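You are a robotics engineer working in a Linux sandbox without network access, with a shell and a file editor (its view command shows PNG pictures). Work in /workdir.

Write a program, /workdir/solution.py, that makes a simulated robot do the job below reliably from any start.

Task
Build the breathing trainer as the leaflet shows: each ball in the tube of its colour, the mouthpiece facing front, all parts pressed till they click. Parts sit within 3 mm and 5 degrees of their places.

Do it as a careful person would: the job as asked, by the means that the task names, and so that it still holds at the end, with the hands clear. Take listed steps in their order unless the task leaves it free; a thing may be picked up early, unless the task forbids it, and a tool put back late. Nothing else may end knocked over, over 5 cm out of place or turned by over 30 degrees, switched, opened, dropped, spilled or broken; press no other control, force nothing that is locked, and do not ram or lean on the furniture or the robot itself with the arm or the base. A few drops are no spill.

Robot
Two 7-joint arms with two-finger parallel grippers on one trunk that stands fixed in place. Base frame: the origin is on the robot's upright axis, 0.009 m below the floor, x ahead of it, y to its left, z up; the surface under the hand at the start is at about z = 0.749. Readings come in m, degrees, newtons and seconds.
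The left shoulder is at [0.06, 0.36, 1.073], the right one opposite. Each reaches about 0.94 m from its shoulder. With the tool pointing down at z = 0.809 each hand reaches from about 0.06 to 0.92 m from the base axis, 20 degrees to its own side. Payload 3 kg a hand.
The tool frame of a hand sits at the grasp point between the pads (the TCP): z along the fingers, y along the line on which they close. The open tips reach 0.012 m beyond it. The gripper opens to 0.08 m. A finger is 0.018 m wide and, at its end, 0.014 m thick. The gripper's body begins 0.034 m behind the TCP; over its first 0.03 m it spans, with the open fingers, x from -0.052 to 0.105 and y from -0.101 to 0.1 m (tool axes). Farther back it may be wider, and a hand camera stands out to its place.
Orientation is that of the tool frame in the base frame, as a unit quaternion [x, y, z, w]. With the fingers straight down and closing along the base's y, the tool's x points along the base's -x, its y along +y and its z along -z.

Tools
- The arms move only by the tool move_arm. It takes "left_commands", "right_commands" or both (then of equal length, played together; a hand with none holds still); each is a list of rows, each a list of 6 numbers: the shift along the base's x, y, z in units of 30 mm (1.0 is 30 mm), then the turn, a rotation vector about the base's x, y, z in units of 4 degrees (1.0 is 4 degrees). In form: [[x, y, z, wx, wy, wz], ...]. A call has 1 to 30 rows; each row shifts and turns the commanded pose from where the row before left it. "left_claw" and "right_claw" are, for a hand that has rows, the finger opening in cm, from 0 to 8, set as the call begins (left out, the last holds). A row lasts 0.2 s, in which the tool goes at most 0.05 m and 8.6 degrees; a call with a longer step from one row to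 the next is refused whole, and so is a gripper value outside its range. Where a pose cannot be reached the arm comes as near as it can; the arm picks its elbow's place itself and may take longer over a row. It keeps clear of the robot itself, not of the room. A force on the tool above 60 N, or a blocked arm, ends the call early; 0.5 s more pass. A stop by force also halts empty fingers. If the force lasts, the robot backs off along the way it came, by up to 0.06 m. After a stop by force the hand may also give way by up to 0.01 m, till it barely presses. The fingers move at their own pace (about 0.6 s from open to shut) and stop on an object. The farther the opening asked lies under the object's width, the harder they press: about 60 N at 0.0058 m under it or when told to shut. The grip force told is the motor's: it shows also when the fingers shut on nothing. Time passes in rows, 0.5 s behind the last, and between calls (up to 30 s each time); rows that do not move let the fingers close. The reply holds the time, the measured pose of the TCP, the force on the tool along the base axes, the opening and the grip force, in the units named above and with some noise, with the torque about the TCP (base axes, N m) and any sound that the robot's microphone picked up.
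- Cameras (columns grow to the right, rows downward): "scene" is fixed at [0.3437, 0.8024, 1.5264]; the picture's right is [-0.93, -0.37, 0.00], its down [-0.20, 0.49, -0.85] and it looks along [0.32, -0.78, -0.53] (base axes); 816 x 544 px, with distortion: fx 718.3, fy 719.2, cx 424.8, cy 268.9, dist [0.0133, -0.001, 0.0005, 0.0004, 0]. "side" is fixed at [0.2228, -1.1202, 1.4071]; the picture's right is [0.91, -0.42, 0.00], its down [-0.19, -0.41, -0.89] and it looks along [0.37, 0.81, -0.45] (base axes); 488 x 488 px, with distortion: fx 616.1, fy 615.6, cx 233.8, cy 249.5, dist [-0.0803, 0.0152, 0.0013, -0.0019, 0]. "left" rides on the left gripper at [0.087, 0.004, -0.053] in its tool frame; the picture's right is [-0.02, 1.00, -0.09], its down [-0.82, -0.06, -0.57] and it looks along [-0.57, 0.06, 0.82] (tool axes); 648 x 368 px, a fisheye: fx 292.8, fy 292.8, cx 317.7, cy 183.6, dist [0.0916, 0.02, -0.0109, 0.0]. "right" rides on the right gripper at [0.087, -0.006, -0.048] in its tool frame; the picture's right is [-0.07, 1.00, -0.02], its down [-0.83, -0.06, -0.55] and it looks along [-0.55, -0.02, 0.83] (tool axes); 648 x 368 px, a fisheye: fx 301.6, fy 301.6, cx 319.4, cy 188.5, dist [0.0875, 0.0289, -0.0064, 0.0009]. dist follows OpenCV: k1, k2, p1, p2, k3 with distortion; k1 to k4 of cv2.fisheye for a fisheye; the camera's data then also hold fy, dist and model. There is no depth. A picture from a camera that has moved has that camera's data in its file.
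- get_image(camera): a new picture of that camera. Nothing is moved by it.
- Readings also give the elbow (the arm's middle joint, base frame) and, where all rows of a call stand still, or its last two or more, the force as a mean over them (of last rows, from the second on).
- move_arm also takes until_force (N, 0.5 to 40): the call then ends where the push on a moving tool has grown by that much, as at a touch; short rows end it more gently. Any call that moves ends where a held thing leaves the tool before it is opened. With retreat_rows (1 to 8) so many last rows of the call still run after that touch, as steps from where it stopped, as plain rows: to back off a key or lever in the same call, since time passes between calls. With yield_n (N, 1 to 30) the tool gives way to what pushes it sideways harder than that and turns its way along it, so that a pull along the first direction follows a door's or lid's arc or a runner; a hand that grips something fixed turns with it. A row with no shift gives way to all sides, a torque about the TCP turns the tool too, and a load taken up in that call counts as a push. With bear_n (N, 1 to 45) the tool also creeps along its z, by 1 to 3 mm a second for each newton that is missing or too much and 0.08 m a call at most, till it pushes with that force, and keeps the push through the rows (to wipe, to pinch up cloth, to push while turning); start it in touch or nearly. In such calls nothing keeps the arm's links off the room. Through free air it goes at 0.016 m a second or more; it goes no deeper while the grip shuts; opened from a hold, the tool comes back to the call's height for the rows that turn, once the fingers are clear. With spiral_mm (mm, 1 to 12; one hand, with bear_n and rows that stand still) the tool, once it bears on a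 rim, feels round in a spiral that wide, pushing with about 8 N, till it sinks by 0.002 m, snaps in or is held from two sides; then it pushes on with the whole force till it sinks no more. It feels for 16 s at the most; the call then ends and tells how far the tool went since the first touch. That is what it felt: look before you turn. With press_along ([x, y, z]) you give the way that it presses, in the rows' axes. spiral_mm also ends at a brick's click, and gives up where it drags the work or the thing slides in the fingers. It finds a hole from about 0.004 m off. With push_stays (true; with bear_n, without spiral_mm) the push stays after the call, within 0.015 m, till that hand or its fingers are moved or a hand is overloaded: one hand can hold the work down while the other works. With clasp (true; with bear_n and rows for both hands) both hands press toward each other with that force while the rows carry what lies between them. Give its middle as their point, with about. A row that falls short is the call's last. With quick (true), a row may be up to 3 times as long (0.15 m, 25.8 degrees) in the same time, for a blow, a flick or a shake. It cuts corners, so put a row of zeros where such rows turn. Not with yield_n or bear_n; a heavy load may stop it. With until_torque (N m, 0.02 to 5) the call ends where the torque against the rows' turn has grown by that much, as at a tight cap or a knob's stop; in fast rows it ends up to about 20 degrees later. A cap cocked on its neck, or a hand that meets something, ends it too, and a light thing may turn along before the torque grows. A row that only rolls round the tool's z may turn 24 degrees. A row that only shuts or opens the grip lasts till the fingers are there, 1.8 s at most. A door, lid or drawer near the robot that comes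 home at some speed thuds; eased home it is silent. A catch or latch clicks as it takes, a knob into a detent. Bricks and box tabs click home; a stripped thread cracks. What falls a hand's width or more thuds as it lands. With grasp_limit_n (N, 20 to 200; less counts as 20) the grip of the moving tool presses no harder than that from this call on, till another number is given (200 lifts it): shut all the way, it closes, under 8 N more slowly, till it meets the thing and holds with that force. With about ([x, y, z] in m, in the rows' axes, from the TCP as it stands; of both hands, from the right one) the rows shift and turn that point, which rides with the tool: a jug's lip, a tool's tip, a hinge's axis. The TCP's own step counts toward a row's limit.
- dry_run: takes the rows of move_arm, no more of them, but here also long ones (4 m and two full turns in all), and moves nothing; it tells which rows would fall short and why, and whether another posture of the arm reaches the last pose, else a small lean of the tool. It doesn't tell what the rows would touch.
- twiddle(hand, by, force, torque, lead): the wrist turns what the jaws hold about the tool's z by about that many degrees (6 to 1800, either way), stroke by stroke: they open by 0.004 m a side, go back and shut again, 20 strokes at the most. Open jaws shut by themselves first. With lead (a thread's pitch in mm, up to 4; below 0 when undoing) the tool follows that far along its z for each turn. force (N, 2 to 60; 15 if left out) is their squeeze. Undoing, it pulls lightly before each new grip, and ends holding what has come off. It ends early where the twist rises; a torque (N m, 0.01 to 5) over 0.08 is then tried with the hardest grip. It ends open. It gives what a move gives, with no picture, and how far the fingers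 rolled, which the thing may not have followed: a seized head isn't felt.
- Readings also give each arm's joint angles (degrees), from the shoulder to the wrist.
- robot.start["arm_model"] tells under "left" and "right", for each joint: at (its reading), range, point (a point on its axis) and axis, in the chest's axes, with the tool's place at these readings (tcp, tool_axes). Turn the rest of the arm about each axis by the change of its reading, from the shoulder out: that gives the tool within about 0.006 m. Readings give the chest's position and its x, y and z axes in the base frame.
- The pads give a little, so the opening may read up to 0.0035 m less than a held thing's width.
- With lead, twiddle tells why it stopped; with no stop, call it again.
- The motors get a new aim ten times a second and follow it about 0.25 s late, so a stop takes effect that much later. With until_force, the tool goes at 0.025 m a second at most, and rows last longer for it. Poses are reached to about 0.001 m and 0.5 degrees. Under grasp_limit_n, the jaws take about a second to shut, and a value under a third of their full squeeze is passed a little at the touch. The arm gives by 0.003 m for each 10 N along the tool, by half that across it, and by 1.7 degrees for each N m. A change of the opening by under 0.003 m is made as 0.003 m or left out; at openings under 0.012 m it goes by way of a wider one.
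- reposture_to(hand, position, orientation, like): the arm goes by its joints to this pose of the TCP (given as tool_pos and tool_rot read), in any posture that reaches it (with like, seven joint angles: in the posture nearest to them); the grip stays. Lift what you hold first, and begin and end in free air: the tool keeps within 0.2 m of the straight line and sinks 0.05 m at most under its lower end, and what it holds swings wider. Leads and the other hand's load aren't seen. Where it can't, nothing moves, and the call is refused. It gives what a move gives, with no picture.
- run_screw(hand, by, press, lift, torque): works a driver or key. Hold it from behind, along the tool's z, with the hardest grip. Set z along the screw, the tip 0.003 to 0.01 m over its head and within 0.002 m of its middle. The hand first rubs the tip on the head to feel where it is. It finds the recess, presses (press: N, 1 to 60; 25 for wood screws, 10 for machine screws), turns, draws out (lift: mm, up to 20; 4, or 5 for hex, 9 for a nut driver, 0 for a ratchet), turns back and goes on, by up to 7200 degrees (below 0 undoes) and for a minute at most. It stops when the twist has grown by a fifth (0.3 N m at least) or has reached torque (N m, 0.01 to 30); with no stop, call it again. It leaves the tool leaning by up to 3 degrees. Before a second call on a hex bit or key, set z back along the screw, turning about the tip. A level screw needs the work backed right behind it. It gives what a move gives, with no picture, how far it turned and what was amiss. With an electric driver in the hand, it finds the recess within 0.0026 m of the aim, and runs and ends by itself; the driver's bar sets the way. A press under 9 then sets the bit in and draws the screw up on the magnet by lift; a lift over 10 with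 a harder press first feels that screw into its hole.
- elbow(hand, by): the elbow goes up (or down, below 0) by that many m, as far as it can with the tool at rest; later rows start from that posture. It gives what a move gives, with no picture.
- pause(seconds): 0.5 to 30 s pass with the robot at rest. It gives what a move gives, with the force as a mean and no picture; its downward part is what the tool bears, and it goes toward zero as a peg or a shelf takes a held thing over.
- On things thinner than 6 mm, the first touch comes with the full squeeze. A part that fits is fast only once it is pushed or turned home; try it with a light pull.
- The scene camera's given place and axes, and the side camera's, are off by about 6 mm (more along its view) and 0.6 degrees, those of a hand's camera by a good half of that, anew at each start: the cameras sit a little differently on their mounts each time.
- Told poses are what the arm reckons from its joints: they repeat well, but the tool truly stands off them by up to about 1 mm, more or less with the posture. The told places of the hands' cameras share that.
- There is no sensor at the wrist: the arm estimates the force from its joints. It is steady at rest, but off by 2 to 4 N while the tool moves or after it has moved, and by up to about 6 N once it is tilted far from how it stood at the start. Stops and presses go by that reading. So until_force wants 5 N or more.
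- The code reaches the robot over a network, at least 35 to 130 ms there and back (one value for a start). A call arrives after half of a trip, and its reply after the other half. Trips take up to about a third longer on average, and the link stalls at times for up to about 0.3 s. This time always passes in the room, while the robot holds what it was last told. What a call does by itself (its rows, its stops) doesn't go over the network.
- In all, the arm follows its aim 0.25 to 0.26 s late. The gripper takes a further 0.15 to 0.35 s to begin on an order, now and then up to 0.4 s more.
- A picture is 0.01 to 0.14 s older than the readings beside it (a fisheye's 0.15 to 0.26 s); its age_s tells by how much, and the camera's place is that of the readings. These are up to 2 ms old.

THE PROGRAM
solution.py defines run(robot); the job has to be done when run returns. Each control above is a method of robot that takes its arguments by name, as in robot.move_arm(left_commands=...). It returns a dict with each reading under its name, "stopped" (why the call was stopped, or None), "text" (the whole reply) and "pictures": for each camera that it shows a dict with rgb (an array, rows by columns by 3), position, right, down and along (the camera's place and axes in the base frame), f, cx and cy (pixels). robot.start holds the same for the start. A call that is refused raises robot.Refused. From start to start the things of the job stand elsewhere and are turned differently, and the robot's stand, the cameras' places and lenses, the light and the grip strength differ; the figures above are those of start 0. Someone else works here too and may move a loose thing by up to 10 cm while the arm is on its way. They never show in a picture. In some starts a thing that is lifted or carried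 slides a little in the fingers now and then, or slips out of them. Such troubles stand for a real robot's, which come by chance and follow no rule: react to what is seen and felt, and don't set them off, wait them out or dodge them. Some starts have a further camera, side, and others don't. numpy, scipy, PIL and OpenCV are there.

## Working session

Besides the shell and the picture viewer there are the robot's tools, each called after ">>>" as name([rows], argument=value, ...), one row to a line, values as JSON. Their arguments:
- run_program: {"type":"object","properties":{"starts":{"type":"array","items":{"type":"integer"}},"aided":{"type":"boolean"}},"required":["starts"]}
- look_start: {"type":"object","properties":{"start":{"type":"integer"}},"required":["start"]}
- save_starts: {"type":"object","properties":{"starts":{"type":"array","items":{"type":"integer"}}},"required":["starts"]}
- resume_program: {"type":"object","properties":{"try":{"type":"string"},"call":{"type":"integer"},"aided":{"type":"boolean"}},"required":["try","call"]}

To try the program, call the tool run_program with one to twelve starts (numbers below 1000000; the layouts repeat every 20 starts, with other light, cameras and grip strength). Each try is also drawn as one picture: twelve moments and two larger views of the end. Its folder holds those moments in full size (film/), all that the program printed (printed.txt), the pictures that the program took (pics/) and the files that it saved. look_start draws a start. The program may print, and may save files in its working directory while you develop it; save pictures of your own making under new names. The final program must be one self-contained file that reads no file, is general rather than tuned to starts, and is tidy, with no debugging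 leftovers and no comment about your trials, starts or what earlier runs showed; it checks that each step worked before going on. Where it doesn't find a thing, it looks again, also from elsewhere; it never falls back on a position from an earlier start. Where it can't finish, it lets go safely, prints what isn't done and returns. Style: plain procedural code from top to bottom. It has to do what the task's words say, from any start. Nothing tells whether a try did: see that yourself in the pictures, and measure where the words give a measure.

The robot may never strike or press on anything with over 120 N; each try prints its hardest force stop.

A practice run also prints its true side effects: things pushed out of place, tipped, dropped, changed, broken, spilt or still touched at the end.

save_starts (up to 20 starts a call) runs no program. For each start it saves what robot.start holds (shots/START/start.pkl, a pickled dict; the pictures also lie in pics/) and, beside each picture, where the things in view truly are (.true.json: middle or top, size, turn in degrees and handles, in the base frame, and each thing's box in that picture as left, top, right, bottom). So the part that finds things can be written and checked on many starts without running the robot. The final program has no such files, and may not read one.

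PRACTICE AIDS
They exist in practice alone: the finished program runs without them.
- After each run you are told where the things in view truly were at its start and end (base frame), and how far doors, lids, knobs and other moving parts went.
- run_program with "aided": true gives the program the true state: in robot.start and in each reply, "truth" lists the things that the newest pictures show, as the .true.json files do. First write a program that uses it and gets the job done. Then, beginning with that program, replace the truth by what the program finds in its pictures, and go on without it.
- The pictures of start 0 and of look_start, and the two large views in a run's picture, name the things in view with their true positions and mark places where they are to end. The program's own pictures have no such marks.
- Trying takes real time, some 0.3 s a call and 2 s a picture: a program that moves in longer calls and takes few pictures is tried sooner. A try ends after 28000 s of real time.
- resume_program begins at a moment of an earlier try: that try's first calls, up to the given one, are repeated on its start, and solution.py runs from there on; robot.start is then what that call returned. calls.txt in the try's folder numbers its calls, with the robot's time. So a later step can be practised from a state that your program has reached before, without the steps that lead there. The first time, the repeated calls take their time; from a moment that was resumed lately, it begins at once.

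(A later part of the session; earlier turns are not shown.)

```bash
cd /workdir; mkdir -p dev v; cat > dev/lay.py <<'E'
import json,glob,pickle
for s in range(20):
    d=pickle.load(open(f'shots/{s}/start.pkl','rb'))
    T={}
    for f in glob.glob(f'shots/{s}/pics/*.true.json'):
        for t in json.load(open(f))['things']: T[t['name']]=t
    print('==',s,list(d['pictures']),d['left_tool_pos'],d['right_tool_pos'],d['chest position'],{k:v['rgb'].shape[:2] for k,v in d['pictures'].items()}, d['pictures']['scene']['position'])
    for n,t in T.items():
        if any(k in n for k in ['trainer','ball','tube','filter','mouth','cap']):
            print('  ',n[:13].ljust(13),t['centre'],t['size'],t['yaw'],t['tilt'],t['foot_top_z'][0])
E
python3 dev/lay.py
```

```text
== 0 ['scene', 'right', 'left', 'side'] [0.5527, 0.1266, 1.0792] [0.5438, -0.3945, 1.0527] [0.0001, 0.0002, 1.073] {'scene': (544, 816), 'right': (368, 648), 'left': (368, 648), 'side': (488, 488)} [0.3437 0.8024 1.5264]
   trainer base  [0.822, -0.112, 0.81] [0.147, 0.118, 0.121] -15.0 0 0.749
   red ball      [0.84, -0.305, 0.77] [0.022, 0.022, 0.022] 162.0 0 0.759
   yellow ball   [0.859, -0.341, 0.77] [0.022, 0.022, 0.022] 35.0 0 0.759
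   green ball    [0.878, -0.376, 0.77] [0.022, 0.022, 0.022] -7.0 0 0.759
   red banded tu [0.649, -0.004, 0.804] [0.03, 0.03, 0.11] -111.0 0 0.749
   yellow banded [0.853, 0.072, 0.764] [0.03, 0.03, 0.11] 91.0 90 0.749
   green banded  [0.684, 0.056, 0.764] [0.03, 0.03, 0.11] -23.0 90 0.749
   trainer top   [0.613, -0.362, 0.759] [0.134, 0.061, 0.019] -80.0 0 0.749
   breath filter [0.637, -0.202, 0.774] [0.05, 0.05, 0.05] 93.0 0 0.749
   mouthpiece    [0.74, -0.346, 0.763] [0.031, 0.049, 0.054] -98.0 142 0.725
   white dust ca [0.641, 0.257, 0.758] [0.049, 0.049, 0.017] -70.0 0 0.749
   blue dust cap [0.712, 0.224, 0.758] [0.049, 0.049, 0.017] -44.0 0 0.749
== 1 ['scene', 'right', 'left', 'side'] [0.4273, 0.3119, 1.062] [0.5499, -0.1018, 1.0364] [0.0001, -0.0, 1.0731] {'scene': (544, 816), 'right': (368, 648), 'left': (368, 648), 'side': (488, 488)} [ 0.6702 -0.677   1.436 ]
   trainer base  [0.593, 0.231, 0.809] [0.148, 0.119, 0.122] 8.0 0 0.748
   red ball      [0.709, -0.132, 0.759] [0.022, 0.022, 0.022] 155.0 0 0.748
   yellow ball   [0.793, 0.019, 0.769] [0.022, 0.022, 0.022] -90.0 0 0.757
   green ball    [0.779, -0.021, 0.771] [0.022, 0.022, 0.022] 127.0 0 0.76
   red banded tu [0.715, 0.218, 0.803] [0.031, 0.031, 0.111] -64.0 0 0.748
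   yellow banded [0.808, 0.267, 0.763] [0.031, 0.031, 0.111] -142.0 90 0.748
   green banded  [0.787, 0.169, 0.803] [0.031, 0.031, 0.111] -50.0 0 0.748
   trainer top   [0.704, 0.018, 0.757] [0.136, 0.061, 0.019] 102.0 0 0.748
   breath filter [0.774, -0.288, 0.773] [0.051, 0.051, 0.051] 166.0 0 0.748
   mouthpiece    [0.736, -0.227, 0.761] [0.031, 0.049, 0.055] 8.0 133 0.722
   white dust ca [0.538, 0.393, 0.756] [0.046, 0.046, 0.016] -75.0 0 0.748
   ball holder   [0.793, -0.024, 0.754] [0.127, 0.038, 0.012] -90.0 0 0.748
   blue dust cap [0.651, 0.427, 0.756] [0.046, 0.046, 0.016] -109.0 0 0.748
== 2 ['scene', 'right', 'left', 'side'] [0.5454, -0.0171, 1.0313] [0.5081, -0.4139, 1.0474] [0.0, -0.0, 1.073] {'scene': (544, 816), 'right': (368, 648), 'left': (368, 648), 'side': (488, 488)} [0.66   0.4013 1.4811]
== 3 ['scene', 'right', 'left', 'side'] [0.5227, 0.1968, 1.0746] [0.5701, -0.2907, 1.0222] [0.0, -0.0, 1.0728] {'scene': (544, 816), 'right': (368, 648), 'left': (368, 648), 'side': (488, 488)} [ 0.1547 -1.0096  1.542 ]
   trainer base  [0.821, -0.06, 0.799] [0.144, 0.115, 0.118] -10.0 0 0.74
   red ball      [0.729, -0.257, 0.751] [0.022, 0.022, 0.022] 142.0 0 0.74
   yellow ball   [0.804, -0.199, 0.761] [0.022, 0.022, 0.022] 41.0 0 0.75
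   green ball    [0.831, -0.231, 0.761] [0.022, 0.022, 0.022] -140.0 0 0.75
   red banded tu [0.607, 0.243, 0.755] [0.03, 0.03, 0.108] -4.0 90 0.74
   yellow banded [0.8, 0.086, 0.794] [0.03, 0.03, 0.108] -108.0 0 0.74
   green banded  [0.624, 0.094, 0.755] [0.03, 0.03, 0.108] 62.0 90 0.74
   trainer top   [0.608, -0.095, 0.75] [0.131, 0.06, 0.018] 117.0 0 0.74
   breath filter [0.648, -0.224, 0.765] [0.049, 0.049, 0.049] 18.0 0 0.74
   mouthpiece    [0.826, -0.391, 0.767] [0.03, 0.048, 0.053] -47.0 0 0.74
   white dust ca [0.574, 0.352, 0.748] [0.046, 0.046, 0.016] -69.0 0 0.74
   ball holder   [0.831, -0.231, 0.746] [0.125, 0.038, 0.012] -51.0 0 0.74
   blue dust cap [0.691, 0.375, 0.748] [0.046, 0.046, 0.016] -70.0 0 0.74
== 4 ['scene', 'right', 'left', 'side'] [0.5765, 0.2152, 1.0032] [0.5476, -0.2431, 1.0246] [0.0, 0.0, 1.0728] {'scene': (544, 816), 'right': (368, 648), 'left': (368, 648), 'side': (488, 488)} [0.9253 0.459  1.5269]
   trainer base  [0.768, -0.063, 0.811] [0.151, 0.121, 0.124] -2.0 0 0.749
   red ball      [0.777, -0.279, 0.77] [0.023, 0.023, 0.023] 6.0 0 0.759
   yellow ball   [0.763, -0.321, 0.77] [0.023, 0.023, 0.023] -135.0 0 0.759
   green ball    [0.749, -0.364, 0.77] [0.023, 0.023, 0.023] -42.0 0 0.759
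   red banded tu [0.622, -0.007, 0.806] [0.031, 0.031, 0.113] -77.0 0 0.749
   yellow banded [0.806, 0.081, 0.765] [0.031, 0.031, 0.113] -98.0 90 0.749
   green banded  [0.846, 0.184, 0.806] [0.031, 0.031, 0.113] -129.0 0 0.749
   trainer top   [0.644, 0.127, 0.759] [0.138, 0.063, 0.019] 62.0 0 0.749
   breath filter [0.572, -0.231, 0.775] [0.052, 0.052, 0.052] 164.0 0 0.749
   mouthpiece    [0.582, -0.289, 0.777] [0.032, 0.05, 0.055] -66.0 0 0.749
   white dust ca [0.616, 0.324, 0.757] [0.044, 0.044, 0.015] -69.0 0 0.749
   blue dust cap [0.694, 0.362, 0.757] [0.044, 0.044, 0.015] -154.0 0 0.749
   ball holder   [0.763, -0.321, 0.755] [0.134, 0.04, 0.012] -108.0 0 0.749
== 5 ['scene', 'right', 'left', 'side'] [0.6089, 0.2115, 1.0844] [0.5509, -0.3053, 1.057] [0.0001, -0.0, 1.073] {'scene': (544, 816), 'right': (368, 648), 'left': (368, 648), 'side': (488, 488)} [ 0.6098 -0.683   1.3616]
   trainer base  [0.765, 0.047, 0.794] [0.139, 0.111, 0.114] -86.0 0 0.737
   red ball      [0.794, -0.173, 0.756] [0.021, 0.021, 0.021] -3.0 0 0.746
   yellow ball   [0.806, -0.215, 0.756] [0.021, 0.021, 0.021] -153.0 0 0.746
   green ball    [0.782, -0.13, 0.756] [0.021, 0.021, 0.021] 98.0 0 0.746
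   red banded tu [0.644, -0.126, 0.751] [0.029, 0.029, 0.104] -73.0 90 0.737
   yellow banded [0.769, 0.193, 0.751] [0.029, 0.029, 0.104] 33.0 90 0.737
   green banded  [0.586, 0.051, 0.751] [0.029, 0.029, 0.104] 117.0 90 0.737
   trainer top   [0.579, 0.238, 0.746] [0.127, 0.057, 0.018] 30.0 0 0.737
   breath filter [0.871, 0.059, 0.761] [0.047, 0.047, 0.047] 51.0 0 0.737
   mouthpiece    [0.657, -0.24, 0.762] [0.029, 0.046, 0.051] 5.0 0 0.737
   white dust ca [0.515, 0.322, 0.745] [0.047, 0.047, 0.017] -116.0 0 0.737
   blue dust cap [0.627, 0.457, 0.745] [0.047, 0.047, 0.017] -79.0 0 0.737
   ball holder   [0.794, -0.173, 0.743] [0.133, 0.04, 0.012] -74.0 0 0.737
== 6 ['scene', 'right', 'left', 'side'] [0.5141, 0.1138, 1.0016] [0.5699, -0.315, 1.0329] [-0.0, -0.0002, 1.0731] {'scene': (544, 816), 'right': (368, 648), 'left': (368, 648), 'side': (488, 488)} [ 0.3387 -1.092   1.5224]
   trainer base  [0.806, -0.146, 0.804] [0.143, 0.115, 0.118] 12.0 0 0.745
   red ball      [0.723, -0.327, 0.768] [0.021, 0.021, 0.021] 93.0 0 0.757
   yellow ball   [0.75, -0.305, 0.768] [0.021, 0.021, 0.021] -7.0 0 0.757
   green ball    [0.732, -0.377, 0.765] [0.021, 0.021, 0.021] -83.0 0 0.755
   red banded tu [0.687, 0.063, 0.76] [0.03, 0.03, 0.107] -29.0 90 0.745
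   yellow banded [0.659, -0.094, 0.799] [0.03, 0.03, 0.107] -77.0 0 0.745
   green banded  [0.829, -0.026, 0.799] [0.03, 0.03, 0.107] -85.0 0 0.745
   trainer top   [0.588, -0.168, 0.755] [0.131, 0.059, 0.018] 18.0 0 0.745
   breath filter [0.66, 0.009, 0.77] [0.049, 0.049, 0.049] -109.0 0 0.745
   mouthpiece    [0.593, -0.34, 0.759] [0.03, 0.048, 0.053] -76.0 138 0.72
   white dust ca [0.571, 0.252, 0.753] [0.044, 0.044, 0.015] -97.0 0 0.745
   ball holder   [0.744, -0.332, 0.751] [0.139, 0.042, 0.012] -105.0 0 0.745
   blue dust cap [0.632, 0.316, 0.753] [0.044, 0.044, 0.015] -135.0 0 0.745
== 7 ['scene', 'right', 'left', 'side'] [0.5729, 0.0381, 0.9948] [0.5299, -0.4184, 1.0801] [-0.0, 0.0, 1.0729] {'scene': (544, 816), 'right': (368, 648), 'left': (368, 648), 'side': (488, 488)} [1.1246 0.2152 1.4881]
   trainer base  [0.77, -0.184, 0.793] [0.134, 0.107, 0.11] 87.0 0 0.738
   red ball      [0.671, -0.387, 0.748] [0.02, 0.02, 0.02] -80.0 0 0.738
   yellow ball   [0.833, -0.42, 0.759] [0.02, 0.02, 0.02] -110.0 0 0.749
   green ball    [0.843, -0.38, 0.759] [0.02, 0.02, 0.02] -98.0 0 0.749
   red banded tu [0.64, -0.118, 0.752] [0.028, 0.028, 0.1] 165.0 90 0.738
   yellow banded [0.719, 0.031, 0.752] [0.028, 0.028, 0.1] 112.0 90 0.738
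   green banded  [0.796, 0.006, 0.789] [0.028, 0.028, 0.1] -100.0 0 0.738
   trainer top   [0.866, 0.001, 0.747] [0.122, 0.056, 0.017] -94.0 0 0.738
   breath filter [0.56, -0.263, 0.761] [0.046, 0.046, 0.046] 3.0 0 0.738
   mouthpiece    [0.596, -0.427, 0.751] [0.028, 0.045, 0.049] 155.0 137 0.715
   white dust ca [0.654, 0.236, 0.747] [0.046, 0.046, 0.016] -69.0 0 0.738
   blue dust cap [0.774, 0.183, 0.747] [0.046, 0.046, 0.016] -56.0 0 0.738
== 8 ['scene', 'right', 'left', 'side'] [0.6419, 0.0267, 1.0561] [0.422, -0.4271, 1.0728] [0.0001, -0.0001, 1.073] {'scene': (544, 816), 'right': (368, 648), 'left': (368, 648), 'side': (488, 488)} [ 0.309  -0.8501  1.3736]
   trainer base  [0.673, -0.286, 0.787] [0.132, 0.106, 0.108] 89.0 0 0.733
   red ball      [0.761, -0.41, 0.752] [0.02, 0.02, 0.02] -109.0 0 0.742
   yellow ball   [0.792, -0.316, 0.754] [0.02, 0.02, 0.02] -118.0 0 0.744
   green ball    [0.775, -0.37, 0.752] [0.02, 0.02, 0.02] -109.0 0 0.742
   red banded tu [0.666, -0.185, 0.782] [0.027, 0.027, 0.099] -101.0 0 0.733
   yellow banded [0.562, -0.198, 0.746] [0.027, 0.027, 0.099] -102.0 90 0.733
   green banded  [0.864, 0.024, 0.782] [0.027, 0.027, 0.099] -116.0 0 0.733
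   trainer top   [0.8, -0.142, 0.741] [0.121, 0.055, 0.017] 24.0 0 0.733
   breath filter [0.558, -0.378, 0.755] [0.045, 0.045, 0.045] 165.0 0 0.733
   mouthpiece    [0.642, -0.573, 0.745] [0.028, 0.044, 0.048] -87.0 142 0.71
   white dust ca [0.637, 0.113, 0.741] [0.049, 0.049, 0.017] -104.0 0 0.733
   blue dust cap [0.744, 0.105, 0.741] [0.049, 0.049, 0.017] -83.0 0 0.733
== 9 ['scene', 'right', 'left', 'side'] [0.4394, 0.5391, 1.0629] [0.2657, -0.7261, 1.0094] [-0.0001, -0.0001, 1.0732] {'scene': (544, 816), 'right': (368, 648), 'left': (368, 648), 'side': (488, 488)} [ 0.1523 -0.6674  1.8333]
   trainer base  [0.748, -0.188, 0.802] [0.132, 0.106, 0.109] -103.0 0 0.748
   red ball      [0.746, -0.434, 0.77] [0.02, 0.02, 0.02] 10.0 0 0.76
   yellow ball   [0.778, -0.346, 0.767] [0.02, 0.02, 0.02] 98.0 0 0.758
   green ball    [0.767, -0.388, 0.767] [0.02, 0.02, 0.02] -105.0 0 0.758
   red banded tu [0.616, -0.102, 0.761] [0.027, 0.027, 0.099] 13.0 90 0.748
   yellow banded [0.741, 0.125, 0.761] [0.027, 0.027, 0.099] 32.0 90 0.748
   green banded  [0.726, -0.078, 0.797] [0.027, 0.027, 0.099] -110.0 0 0.748
   trainer top   [0.829, -0.017, 0.756] [0.121, 0.055, 0.017] -87.0 0 0.748
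   breath filter [0.642, -0.456, 0.77] [0.045, 0.045, 0.045] -177.0 0 0.748
   mouthpiece    [0.547, -0.498, 0.772] [0.028, 0.044, 0.049] 153.0 0 0.748
== 10 ['scene', 'right', 'left', 'side'] [0.6249, 0.1845, 1.0868] [0.6195, -0.2729, 1.0932] [-0.0001, 0.0002, 1.0729] {'scene': (544, 816), 'right': (368, 648), 'left': (368, 648), 'side': (488, 488)} [ 0.0506 -0.7214  1.7274]
   trainer base  [0.775, -0.081, 0.797] [0.139, 0.111, 0.114] 162.0 0 0.74
   red ball      [0.78, -0.304, 0.759] [0.021, 0.021, 0.021] -60.0 0 0.749
   yellow ball   [0.771, -0.236, 0.762] [0.021, 0.021, 0.021] 36.0 0 0.752
   green ball    [0.787, -0.351, 0.759] [0.021, 0.021, 0.021] 175.0 0 0.749
   red banded tu [0.679, 0.058, 0.792] [0.029, 0.029, 0.104] -77.0 0 0.741
   yellow banded [0.867, 0.09, 0.755] [0.029, 0.029, 0.104] 35.0 90 0.74
   green banded  [0.771, 0.128, 0.792] [0.029, 0.029, 0.104] -83.0 0 0.741
   trainer top   [0.639, -0.091, 0.749] [0.127, 0.057, 0.018] -94.0 0 0.74
   breath filter [0.598, -0.26, 0.764] [0.048, 0.048, 0.048] 100.0 0 0.74
   mouthpiece    [0.658, -0.325, 0.753] [0.029, 0.046, 0.051] -118.0 142 0.718
   white dust ca [0.647, 0.259, 0.749] [0.048, 0.048, 0.017] -112.0 0 0.74
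   blue dust cap [0.748, 0.252, 0.749] [0.048, 0.048, 0.017] -77.0 0 0.74
   ball holder   [0.78, -0.304, 0.746] [0.142, 0.043, 0.012] -82.0 0 0.741
== 11 ['scene', 'right', 'left', 'side'] [0.6471, 0.2306, 1.0808] [0.587, -0.3158, 1.0022] [0.0001, -0.0, 1.0728] {'scene': (544, 816), 'right': (368, 648), 'left': (368, 648), 'side': (488, 488)} [ 0.649  -0.7722  1.3621]
   trainer base  [0.763, -0.127, 0.798] [0.14, 0.112, 0.115] -42.0 0 0.74
   red ball      [0.755, -0.393, 0.76] [0.021, 0.021, 0.021] -126.0 0 0.749
   yellow ball   [0.618, -0.296, 0.751] [0.021, 0.021, 0.021] 95.0 61 0.736
   green ball    [0.757, -0.348, 0.76] [0.021, 0.021, 0.021] -116.0 0 0.749
   red banded tu [0.852, 0.195, 0.793] [0.029, 0.029, 0.105] -90.0 0 0.74
   yellow banded [0.817, 0.081, 0.755] [0.029, 0.029, 0.105] -19.0 90 0.74
   green banded  [0.634, 0.046, 0.755] [0.029, 0.029, 0.105] 111.0 90 0.74
   trainer top   [0.606, -0.147, 0.749] [0.128, 0.058, 0.018] 138.0 0 0.74
   breath filter [0.586, -0.294, 0.764] [0.048, 0.048, 0.048] 147.0 0 0.74
   mouthpiece    [0.655, -0.25, 0.766] [0.03, 0.047, 0.051] -146.0 0 0.74
   ball holder   [0.757, -0.348, 0.746] [0.137, 0.042, 0.012] -92.0 0 0.74
   blue dust cap [0.716, 0.289, 0.748] [0.043, 0.043, 0.015] -63.0 0 0.74
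   white dust ca [0.563, 0.276, 0.748] [0.043, 0.043, 0.015] -89.0 0 0.74
== 12 ['scene', 'right', 'left', 'side'] [0.5591, 0.183, 1.0425] [0.5632, -0.2819, 1.0174] [0.0001, -0.0001, 1.0729] {'scene': (544, 816), 'right': (368, 648), 'left': (368, 648), 'side': (488, 488)} [ 0.6117 -0.7531  1.3687]
   trainer base  [0.854, 0.12, 0.795] [0.13, 0.104, 0.107] 8.0 0 0.742
   red ball      [0.783, -0.326, 0.764] [0.019, 0.019, 0.019] 22.0 0 0.755
   yellow ball   [0.818, -0.226, 0.761] [0.019, 0.019, 0.019] -102.0 0 0.751
   green ball    [0.808, -0.272, 0.761] [0.019, 0.019, 0.019] -102.0 0 0.751
   red banded tu [0.721, 0.149, 0.755] [0.027, 0.027, 0.097] 71.0 90 0.742
   yellow banded [0.821, -0.106, 0.79] [0.027, 0.027, 0.097] -65.0 0 0.742
   green banded  [0.695, -0.144, 0.755] [0.027, 0.027, 0.097] -155.0 90 0.742
   trainer top   [0.603, 0.132, 0.75] [0.119, 0.054, 0.017] 50.0 0 0.742
   breath filter [0.692, -0.238, 0.764] [0.045, 0.045, 0.045] 38.0 0 0.742
   mouthpiece    [0.631, -0.339, 0.765] [0.027, 0.043, 0.048] -71.0 0 0.742
   white dust ca [0.583, 0.25, 0.749] [0.044, 0.044, 0.016] -80.0 0 0.742
   blue dust cap [0.681, 0.273, 0.749] [0.044, 0.044, 0.016] -128.0 0 0.742
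   ball holder   [0.808, -0.272, 0.748] [0.14, 0.042, 0.013] -102.0 0 0.742
== 13 ['scene', 'right', 'left', 'side'] [0.4498, 0.2913, 1.0454] [0.5292, -0.136, 1.0862] [0.0002, 0.0001, 1.073] {'scene': (544, 816), 'right': (368, 648), 'left': (368, 648), 'side': (488, 488)} [0.3951 0.5293 1.5596]
   trainer base  [0.726, 0.086, 0.801] [0.144, 0.115, 0.118] -72.0 0 0.742
   red ball      [0.782, -0.09, 0.761] [0.022, 0.022, 0.022] 19.0 0 0.751
   yellow ball   [0.81, -0.177, 0.761] [0.022, 0.022, 0.022] -93.0 0 0.751
   green ball    [0.796, -0.133, 0.761] [0.022, 0.022, 0.022] -44.0 0 0.751
   red banded tu [0.812, 0.371, 0.757] [0.03, 0.03, 0.108] 94.0 90 0.742
   yellow banded [0.732, 0.326, 0.796] [0.03, 0.03, 0.108] -66.0 0 0.742
   green banded  [0.833, 0.197, 0.757] [0.03, 0.03, 0.108] 164.0 90 0.742
   trainer top   [0.639, -0.039, 0.751] [0.131, 0.059, 0.018] 117.0 0 0.742
   breath filter [0.712, -0.222, 0.766] [0.049, 0.049, 0.049] -53.0 0 0.742
   mouthpiece    [0.883, -0.029, 0.768] [0.03, 0.048, 0.053] -88.0 0 0.742
   white dust ca [0.531, 0.503, 0.749] [0.044, 0.044, 0.015] -49.0 0 0.742
   blue dust cap [0.633, 0.434, 0.749] [0.044, 0.044, 0.015] -136.0 0 0.742
   ball holder   [0.796, -0.133, 0.748] [0.137, 0.042, 0.012] -72.0 0 0.742
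== 14 ['scene', 'right', 'left', 'side'] [0.6329, 0.1825, 1.0491] [0.5022, -0.2609, 0.9827] [-0.0002, -0.0, 1.073] {'scene': (544, 816), 'right': (368, 648), 'left': (368, 648), 'side': (488, 488)} [ 0.916  -0.6674  1.5676]
   trainer base  [0.773, -0.114, 0.796] [0.15, 0.12, 0.124] 78.0 0 0.734
   red ball      [0.673, -0.499, 0.745] [0.023, 0.023, 0.023] 111.0 120 0.727
   yellow ball   [0.772, -0.28, 0.754] [0.023, 0.023, 0.023] 125.0 0 0.743
   green ball    [0.751, -0.321, 0.754] [0.023, 0.023, 0.023] -133.0 0 0.743
   red banded tu [0.826, 0.172, 0.791] [0.031, 0.031, 0.113] -93.0 0 0.734
   yellow banded [0.789, 0.042, 0.75] [0.031, 0.031, 0.113] -145.0 90 0.734
   green banded  [0.765, 0.145, 0.791] [0.031, 0.031, 0.113] -102.0 0 0.734
   trainer top   [0.62, 0.029, 0.744] [0.137, 0.062, 0.019] 142.0 0 0.734
   breath filter [0.623, -0.127, 0.76] [0.052, 0.052, 0.052] -85.0 0 0.734
   mouthpiece    [0.593, -0.284, 0.748] [0.032, 0.05, 0.055] 151.0 138 0.708
   blue dust cap [0.695, 0.285, 0.742] [0.045, 0.045, 0.016] -123.0 0 0.734
   white dust ca [0.62, 0.352, 0.742] [0.045, 0.045, 0.016] -85.0 0 0.734
   ball holder   [0.751, -0.321, 0.74] [0.139, 0.042, 0.011] -117.0 0 0.734
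== 15 ['scene', 'right', 'left', 'side'] [0.5865, 0.3021, 1.0673] [0.5453, -0.2734, 1.0514] [-0.0, -0.0001, 1.073] {'scene': (544, 816), 'right': (368, 648), 'left': (368, 648), 'side': (488, 488)} [ 1.0549 -0.395   1.5372]
   trainer base  [0.831, -0.033, 0.795] [0.145, 0.116, 0.119] 99.0 0 0.736
   red ball      [0.78, -0.195, 0.757] [0.022, 0.022, 0.022] 110.0 0 0.746
   yellow ball   [0.747, -0.144, 0.76] [0.022, 0.022, 0.022] 46.0 0 0.749
   green ball    [0.801, -0.236, 0.757] [0.022, 0.022, 0.022] 137.0 0 0.746
   red banded tu [0.811, 0.15, 0.751] [0.03, 0.03, 0.108] 74.0 90 0.736
   yellow banded [0.602, 0.1, 0.751] [0.03, 0.03, 0.108] 80.0 90 0.736
   green banded  [0.737, 0.124, 0.79] [0.03, 0.03, 0.108] -118.0 0 0.736
   trainer top   [0.7, 0.231, 0.745] [0.132, 0.06, 0.019] 99.0 0 0.736
   breath filter [0.651, -0.149, 0.761] [0.05, 0.05, 0.05] -166.0 0 0.736
   mouthpiece    [0.648, -0.291, 0.763] [0.031, 0.048, 0.053] -50.0 0 0.736
   white dust ca [0.567, 0.308, 0.744] [0.043, 0.043, 0.015] -69.0 0 0.736
   blue dust cap [0.61, 0.391, 0.744] [0.043, 0.043, 0.015] -87.0 0 0.736
== 16 ['scene', 'right', 'left', 'side'] [0.6227, 0.2349, 0.994] [0.4934, -0.2576, 1.0349] [-0.0001, -0.0, 1.073] {'scene': (544, 816), 'right': (368, 648), 'left': (368, 648), 'side': (488, 488)} [ 0.7209 -0.6853  1.477 ]
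   trainer base  [0.654, -0.092, 0.804] [0.148, 0.118, 0.122] 170.0 0 0.743
   red ball      [0.852, -0.266, 0.754] [0.022, 0.022, 0.022] -4.0 0 0.743
   yellow ball   [0.746, -0.188, 0.754] [0.022, 0.022, 0.022] 91.0 0 0.743
   green ball    [0.708, -0.305, 0.764] [0.022, 0.022, 0.022] -100.0 0 0.753
   red banded tu [0.615, 0.103, 0.798] [0.031, 0.031, 0.111] -65.0 0 0.743
   yellow banded [0.812, 0.021, 0.758] [0.031, 0.031, 0.111] -96.0 90 0.743
   green banded  [0.755, 0.21, 0.798] [0.031, 0.031, 0.111] -77.0 0 0.743
   trainer top   [0.919, 0.171, 0.752] [0.135, 0.061, 0.019] -103.0 0 0.743
   breath filter [0.557, -0.257, 0.768] [0.051, 0.051, 0.051] -111.0 0 0.743
   mouthpiece    [0.655, -0.279, 0.756] [0.031, 0.049, 0.054] 5.0 142 0.718
   white dust ca [0.667, 0.301, 0.75] [0.042, 0.042, 0.015] -67.0 0 0.743
   blue dust cap [0.784, 0.293, 0.75] [0.042, 0.042, 0.015] -96.0 0 0.743
== 17 ['scene', 'right', 'left', 'side'] [0.4793, 0.0746, 1.0312] [0.5483, -0.4107, 1.0525] [-0.0001, 0.0, 1.0729] {'scene': (544, 816), 'right': (368, 648), 'left': (368, 648), 'side': (488, 488)} [0.5238 0.4038 1.5675]
   trainer base  [0.713, -0.136, 0.792] [0.144, 0.115, 0.119] -112.0 0 0.733
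   red ball      [0.764, -0.377, 0.753] [0.022, 0.022, 0.022] 13.0 0 0.742
   yellow ball   [0.694, -0.314, 0.753] [0.022, 0.022, 0.022] -132.0 0 0.742
   green ball    [0.703, -0.339, 0.756] [0.022, 0.022, 0.022] -9.0 0 0.745
   red banded tu [0.805, 0.026, 0.787] [0.03, 0.03, 0.108] -136.0 0 0.733
   yellow banded [0.764, 0.1, 0.787] [0.03, 0.03, 0.108] -108.0 0 0.733
   green banded  [0.709, 0.016, 0.748] [0.03, 0.03, 0.108] -37.0 90 0.733
   trainer top   [0.509, -0.386, 0.742] [0.132, 0.06, 0.019] -80.0 0 0.733
   breath filter [0.617, -0.4, 0.758] [0.049, 0.049, 0.049] -173.0 0 0.733
   mouthpiece    [0.57, 0.038, 0.759] [0.03, 0.048, 0.053] -121.0 0 0.733
   white dust ca [0.589, 0.261, 0.742] [0.049, 0.049, 0.017] -64.0 0 0.733
   ball holder   [0.729, -0.346, 0.739] [0.14, 0.043, 0.012] -42.0 0 0.733
   blue dust cap [0.663, 0.247, 0.742] [0.049, 0.049, 0.017] -46.0 0 0.733
== 18 ['scene', 'right', 'left', 'side'] [0.6303, 0.2339, 0.9936] [0.4753, -0.2475, 1.0134] [0.0001, -0.0, 1.0731] {'scene': (544, 816), 'right': (368, 648), 'left': (368, 648), 'side': (488, 488)} [ 0.3057 -0.9832  1.6118]
   trainer base  [0.628, 0.032, 0.786] [0.136, 0.108, 0.111] 86.0 0 0.731
   red ball      [0.874, -0.332, 0.741] [0.02, 0.02, 0.02] 4.0 0 0.73
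   yellow ball   [0.777, -0.173, 0.751] [0.02, 0.02, 0.02] 178.0 0 0.741
   green ball    [0.798, -0.199, 0.753] [0.02, 0.02, 0.02] 99.0 0 0.743
   red banded tu [0.706, 0.24, 0.781] [0.028, 0.028, 0.102] -97.0 0 0.731
   yellow banded [0.803, 0.016, 0.745] [0.028, 0.028, 0.102] -4.0 90 0.73
   green banded  [0.742, 0.11, 0.781] [0.028, 0.028, 0.102] -126.0 0 0.731
   trainer top   [0.796, 0.153, 0.739] [0.124, 0.056, 0.017] 150.0 0 0.731
   breath filter [0.658, -0.17, 0.754] [0.046, 0.046, 0.046] 149.0 0 0.731
   mouthpiece    [0.712, -0.369, 0.743] [0.029, 0.045, 0.05] -76.0 138 0.707
   blue dust cap [0.692, 0.326, 0.738] [0.045, 0.045, 0.016] -64.0 0 0.731
   white dust ca [0.564, 0.371, 0.738] [0.045, 0.045, 0.016] -67.0 0 0.731
== 19 ['scene', 'right', 'left', 'side'] [0.4954, 0.212, 1.0459] [0.4922, -0.2889, 0.9882] [-0.0, -0.0, 1.0732] {'scene': (544, 816), 'right': (368, 648), 'left': (368, 648), 'side': (488, 488)} [ 0.4946 -0.5532  1.6058]
   trainer base  [0.788, -0.05, 0.794] [0.143, 0.115, 0.118] -39.0 0 0.735
   red ball      [0.752, -0.236, 0.756] [0.022, 0.022, 0.022] -116.0 0 0.746
   yellow ball   [0.749, -0.277, 0.756] [0.022, 0.022, 0.022] -148.0 0 0.746
   green ball    [0.755, -0.194, 0.756] [0.022, 0.022, 0.022] -149.0 0 0.746
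   red banded tu [0.554, 0.108, 0.789] [0.03, 0.03, 0.108] -75.0 0 0.735
   yellow banded [0.793, 0.102, 0.789] [0.03, 0.03, 0.108] -58.0 0 0.735
   green banded  [0.673, 0.113, 0.75] [0.03, 0.03, 0.108] -40.0 90 0.735
   trainer top   [0.6, -0.099, 0.744] [0.131, 0.059, 0.018] 176.0 0 0.735
   breath filter [0.602, -0.017, 0.76] [0.049, 0.049, 0.049] 179.0 0 0.735
   mouthpiece    [0.671, -0.287, 0.748] [0.03, 0.048, 0.053] -35.0 133 0.71
   white dust ca [0.526, 0.301, 0.743] [0.046, 0.046, 0.016] -131.0 0 0.735
   blue dust cap [0.605, 0.293, 0.743] [0.046, 0.046, 0.016] -54.0 0 0.735
   ball holder   [0.752, -0.236, 0.741] [0.126, 0.038, 0.013] -94.0 0 0.735
```

```bash
cd /workdir; python3 -c "
from PIL import Image
im=Image.open('shots/0/pics/000_scene.png').crop((110,120,350,390)).resize((960,1080),Image.LANCZOS); im.save('v/a.png')
"
```

```text
(no output)
```

View /workdir/v/a.png

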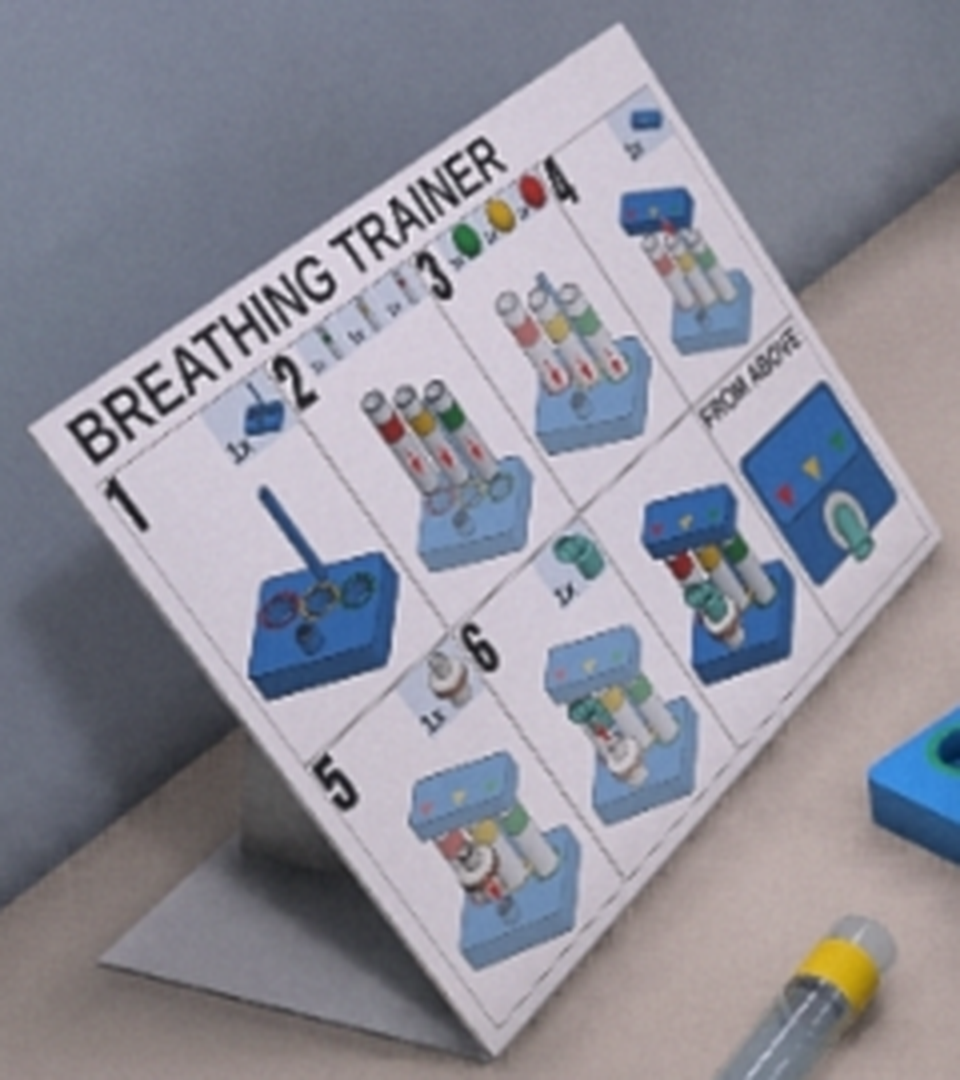

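```bash
cd /workdir; cat > dev/mont.py <<'E'
import sys
from PIL import Image, ImageDraw
def mont(files,out,cols=2,w=None):
    ims=[Image.open(f).convert('RGB') for f in files]
    if w: ims=[i.resize((w,int(i.height*w/i.width)),Image.LANCZOS) for i in ims]
    W=max(i.width for i in ims);H=max(i.height for i in ims)
    M=Image.new('RGB',(W*cols,H*((len(ims)+cols-1)//cols)))
    for k,i in enumerate(ims):
        ImageDraw.Draw(i).text((3,3),files[k][-34:],fill=(255,255,0))
        M.paste(i,(k%cols*W,k//cols*H))
    M.save(out)
if __name__=='__main__':
    mont(sys.argv[4:],sys.argv[1],int(sys.argv[2]),int(sys.argv[3]) or None)
E
python3 dev/mont.py v/a.png 2 0 shots/{1,2,3,4,5,6}/pics/000_scene.png; python3 dev/mont.py v/b.png 2 0 shots/{7,8,9,10,11,14}/pics/000_scene.png
```

```text
(no output)
```

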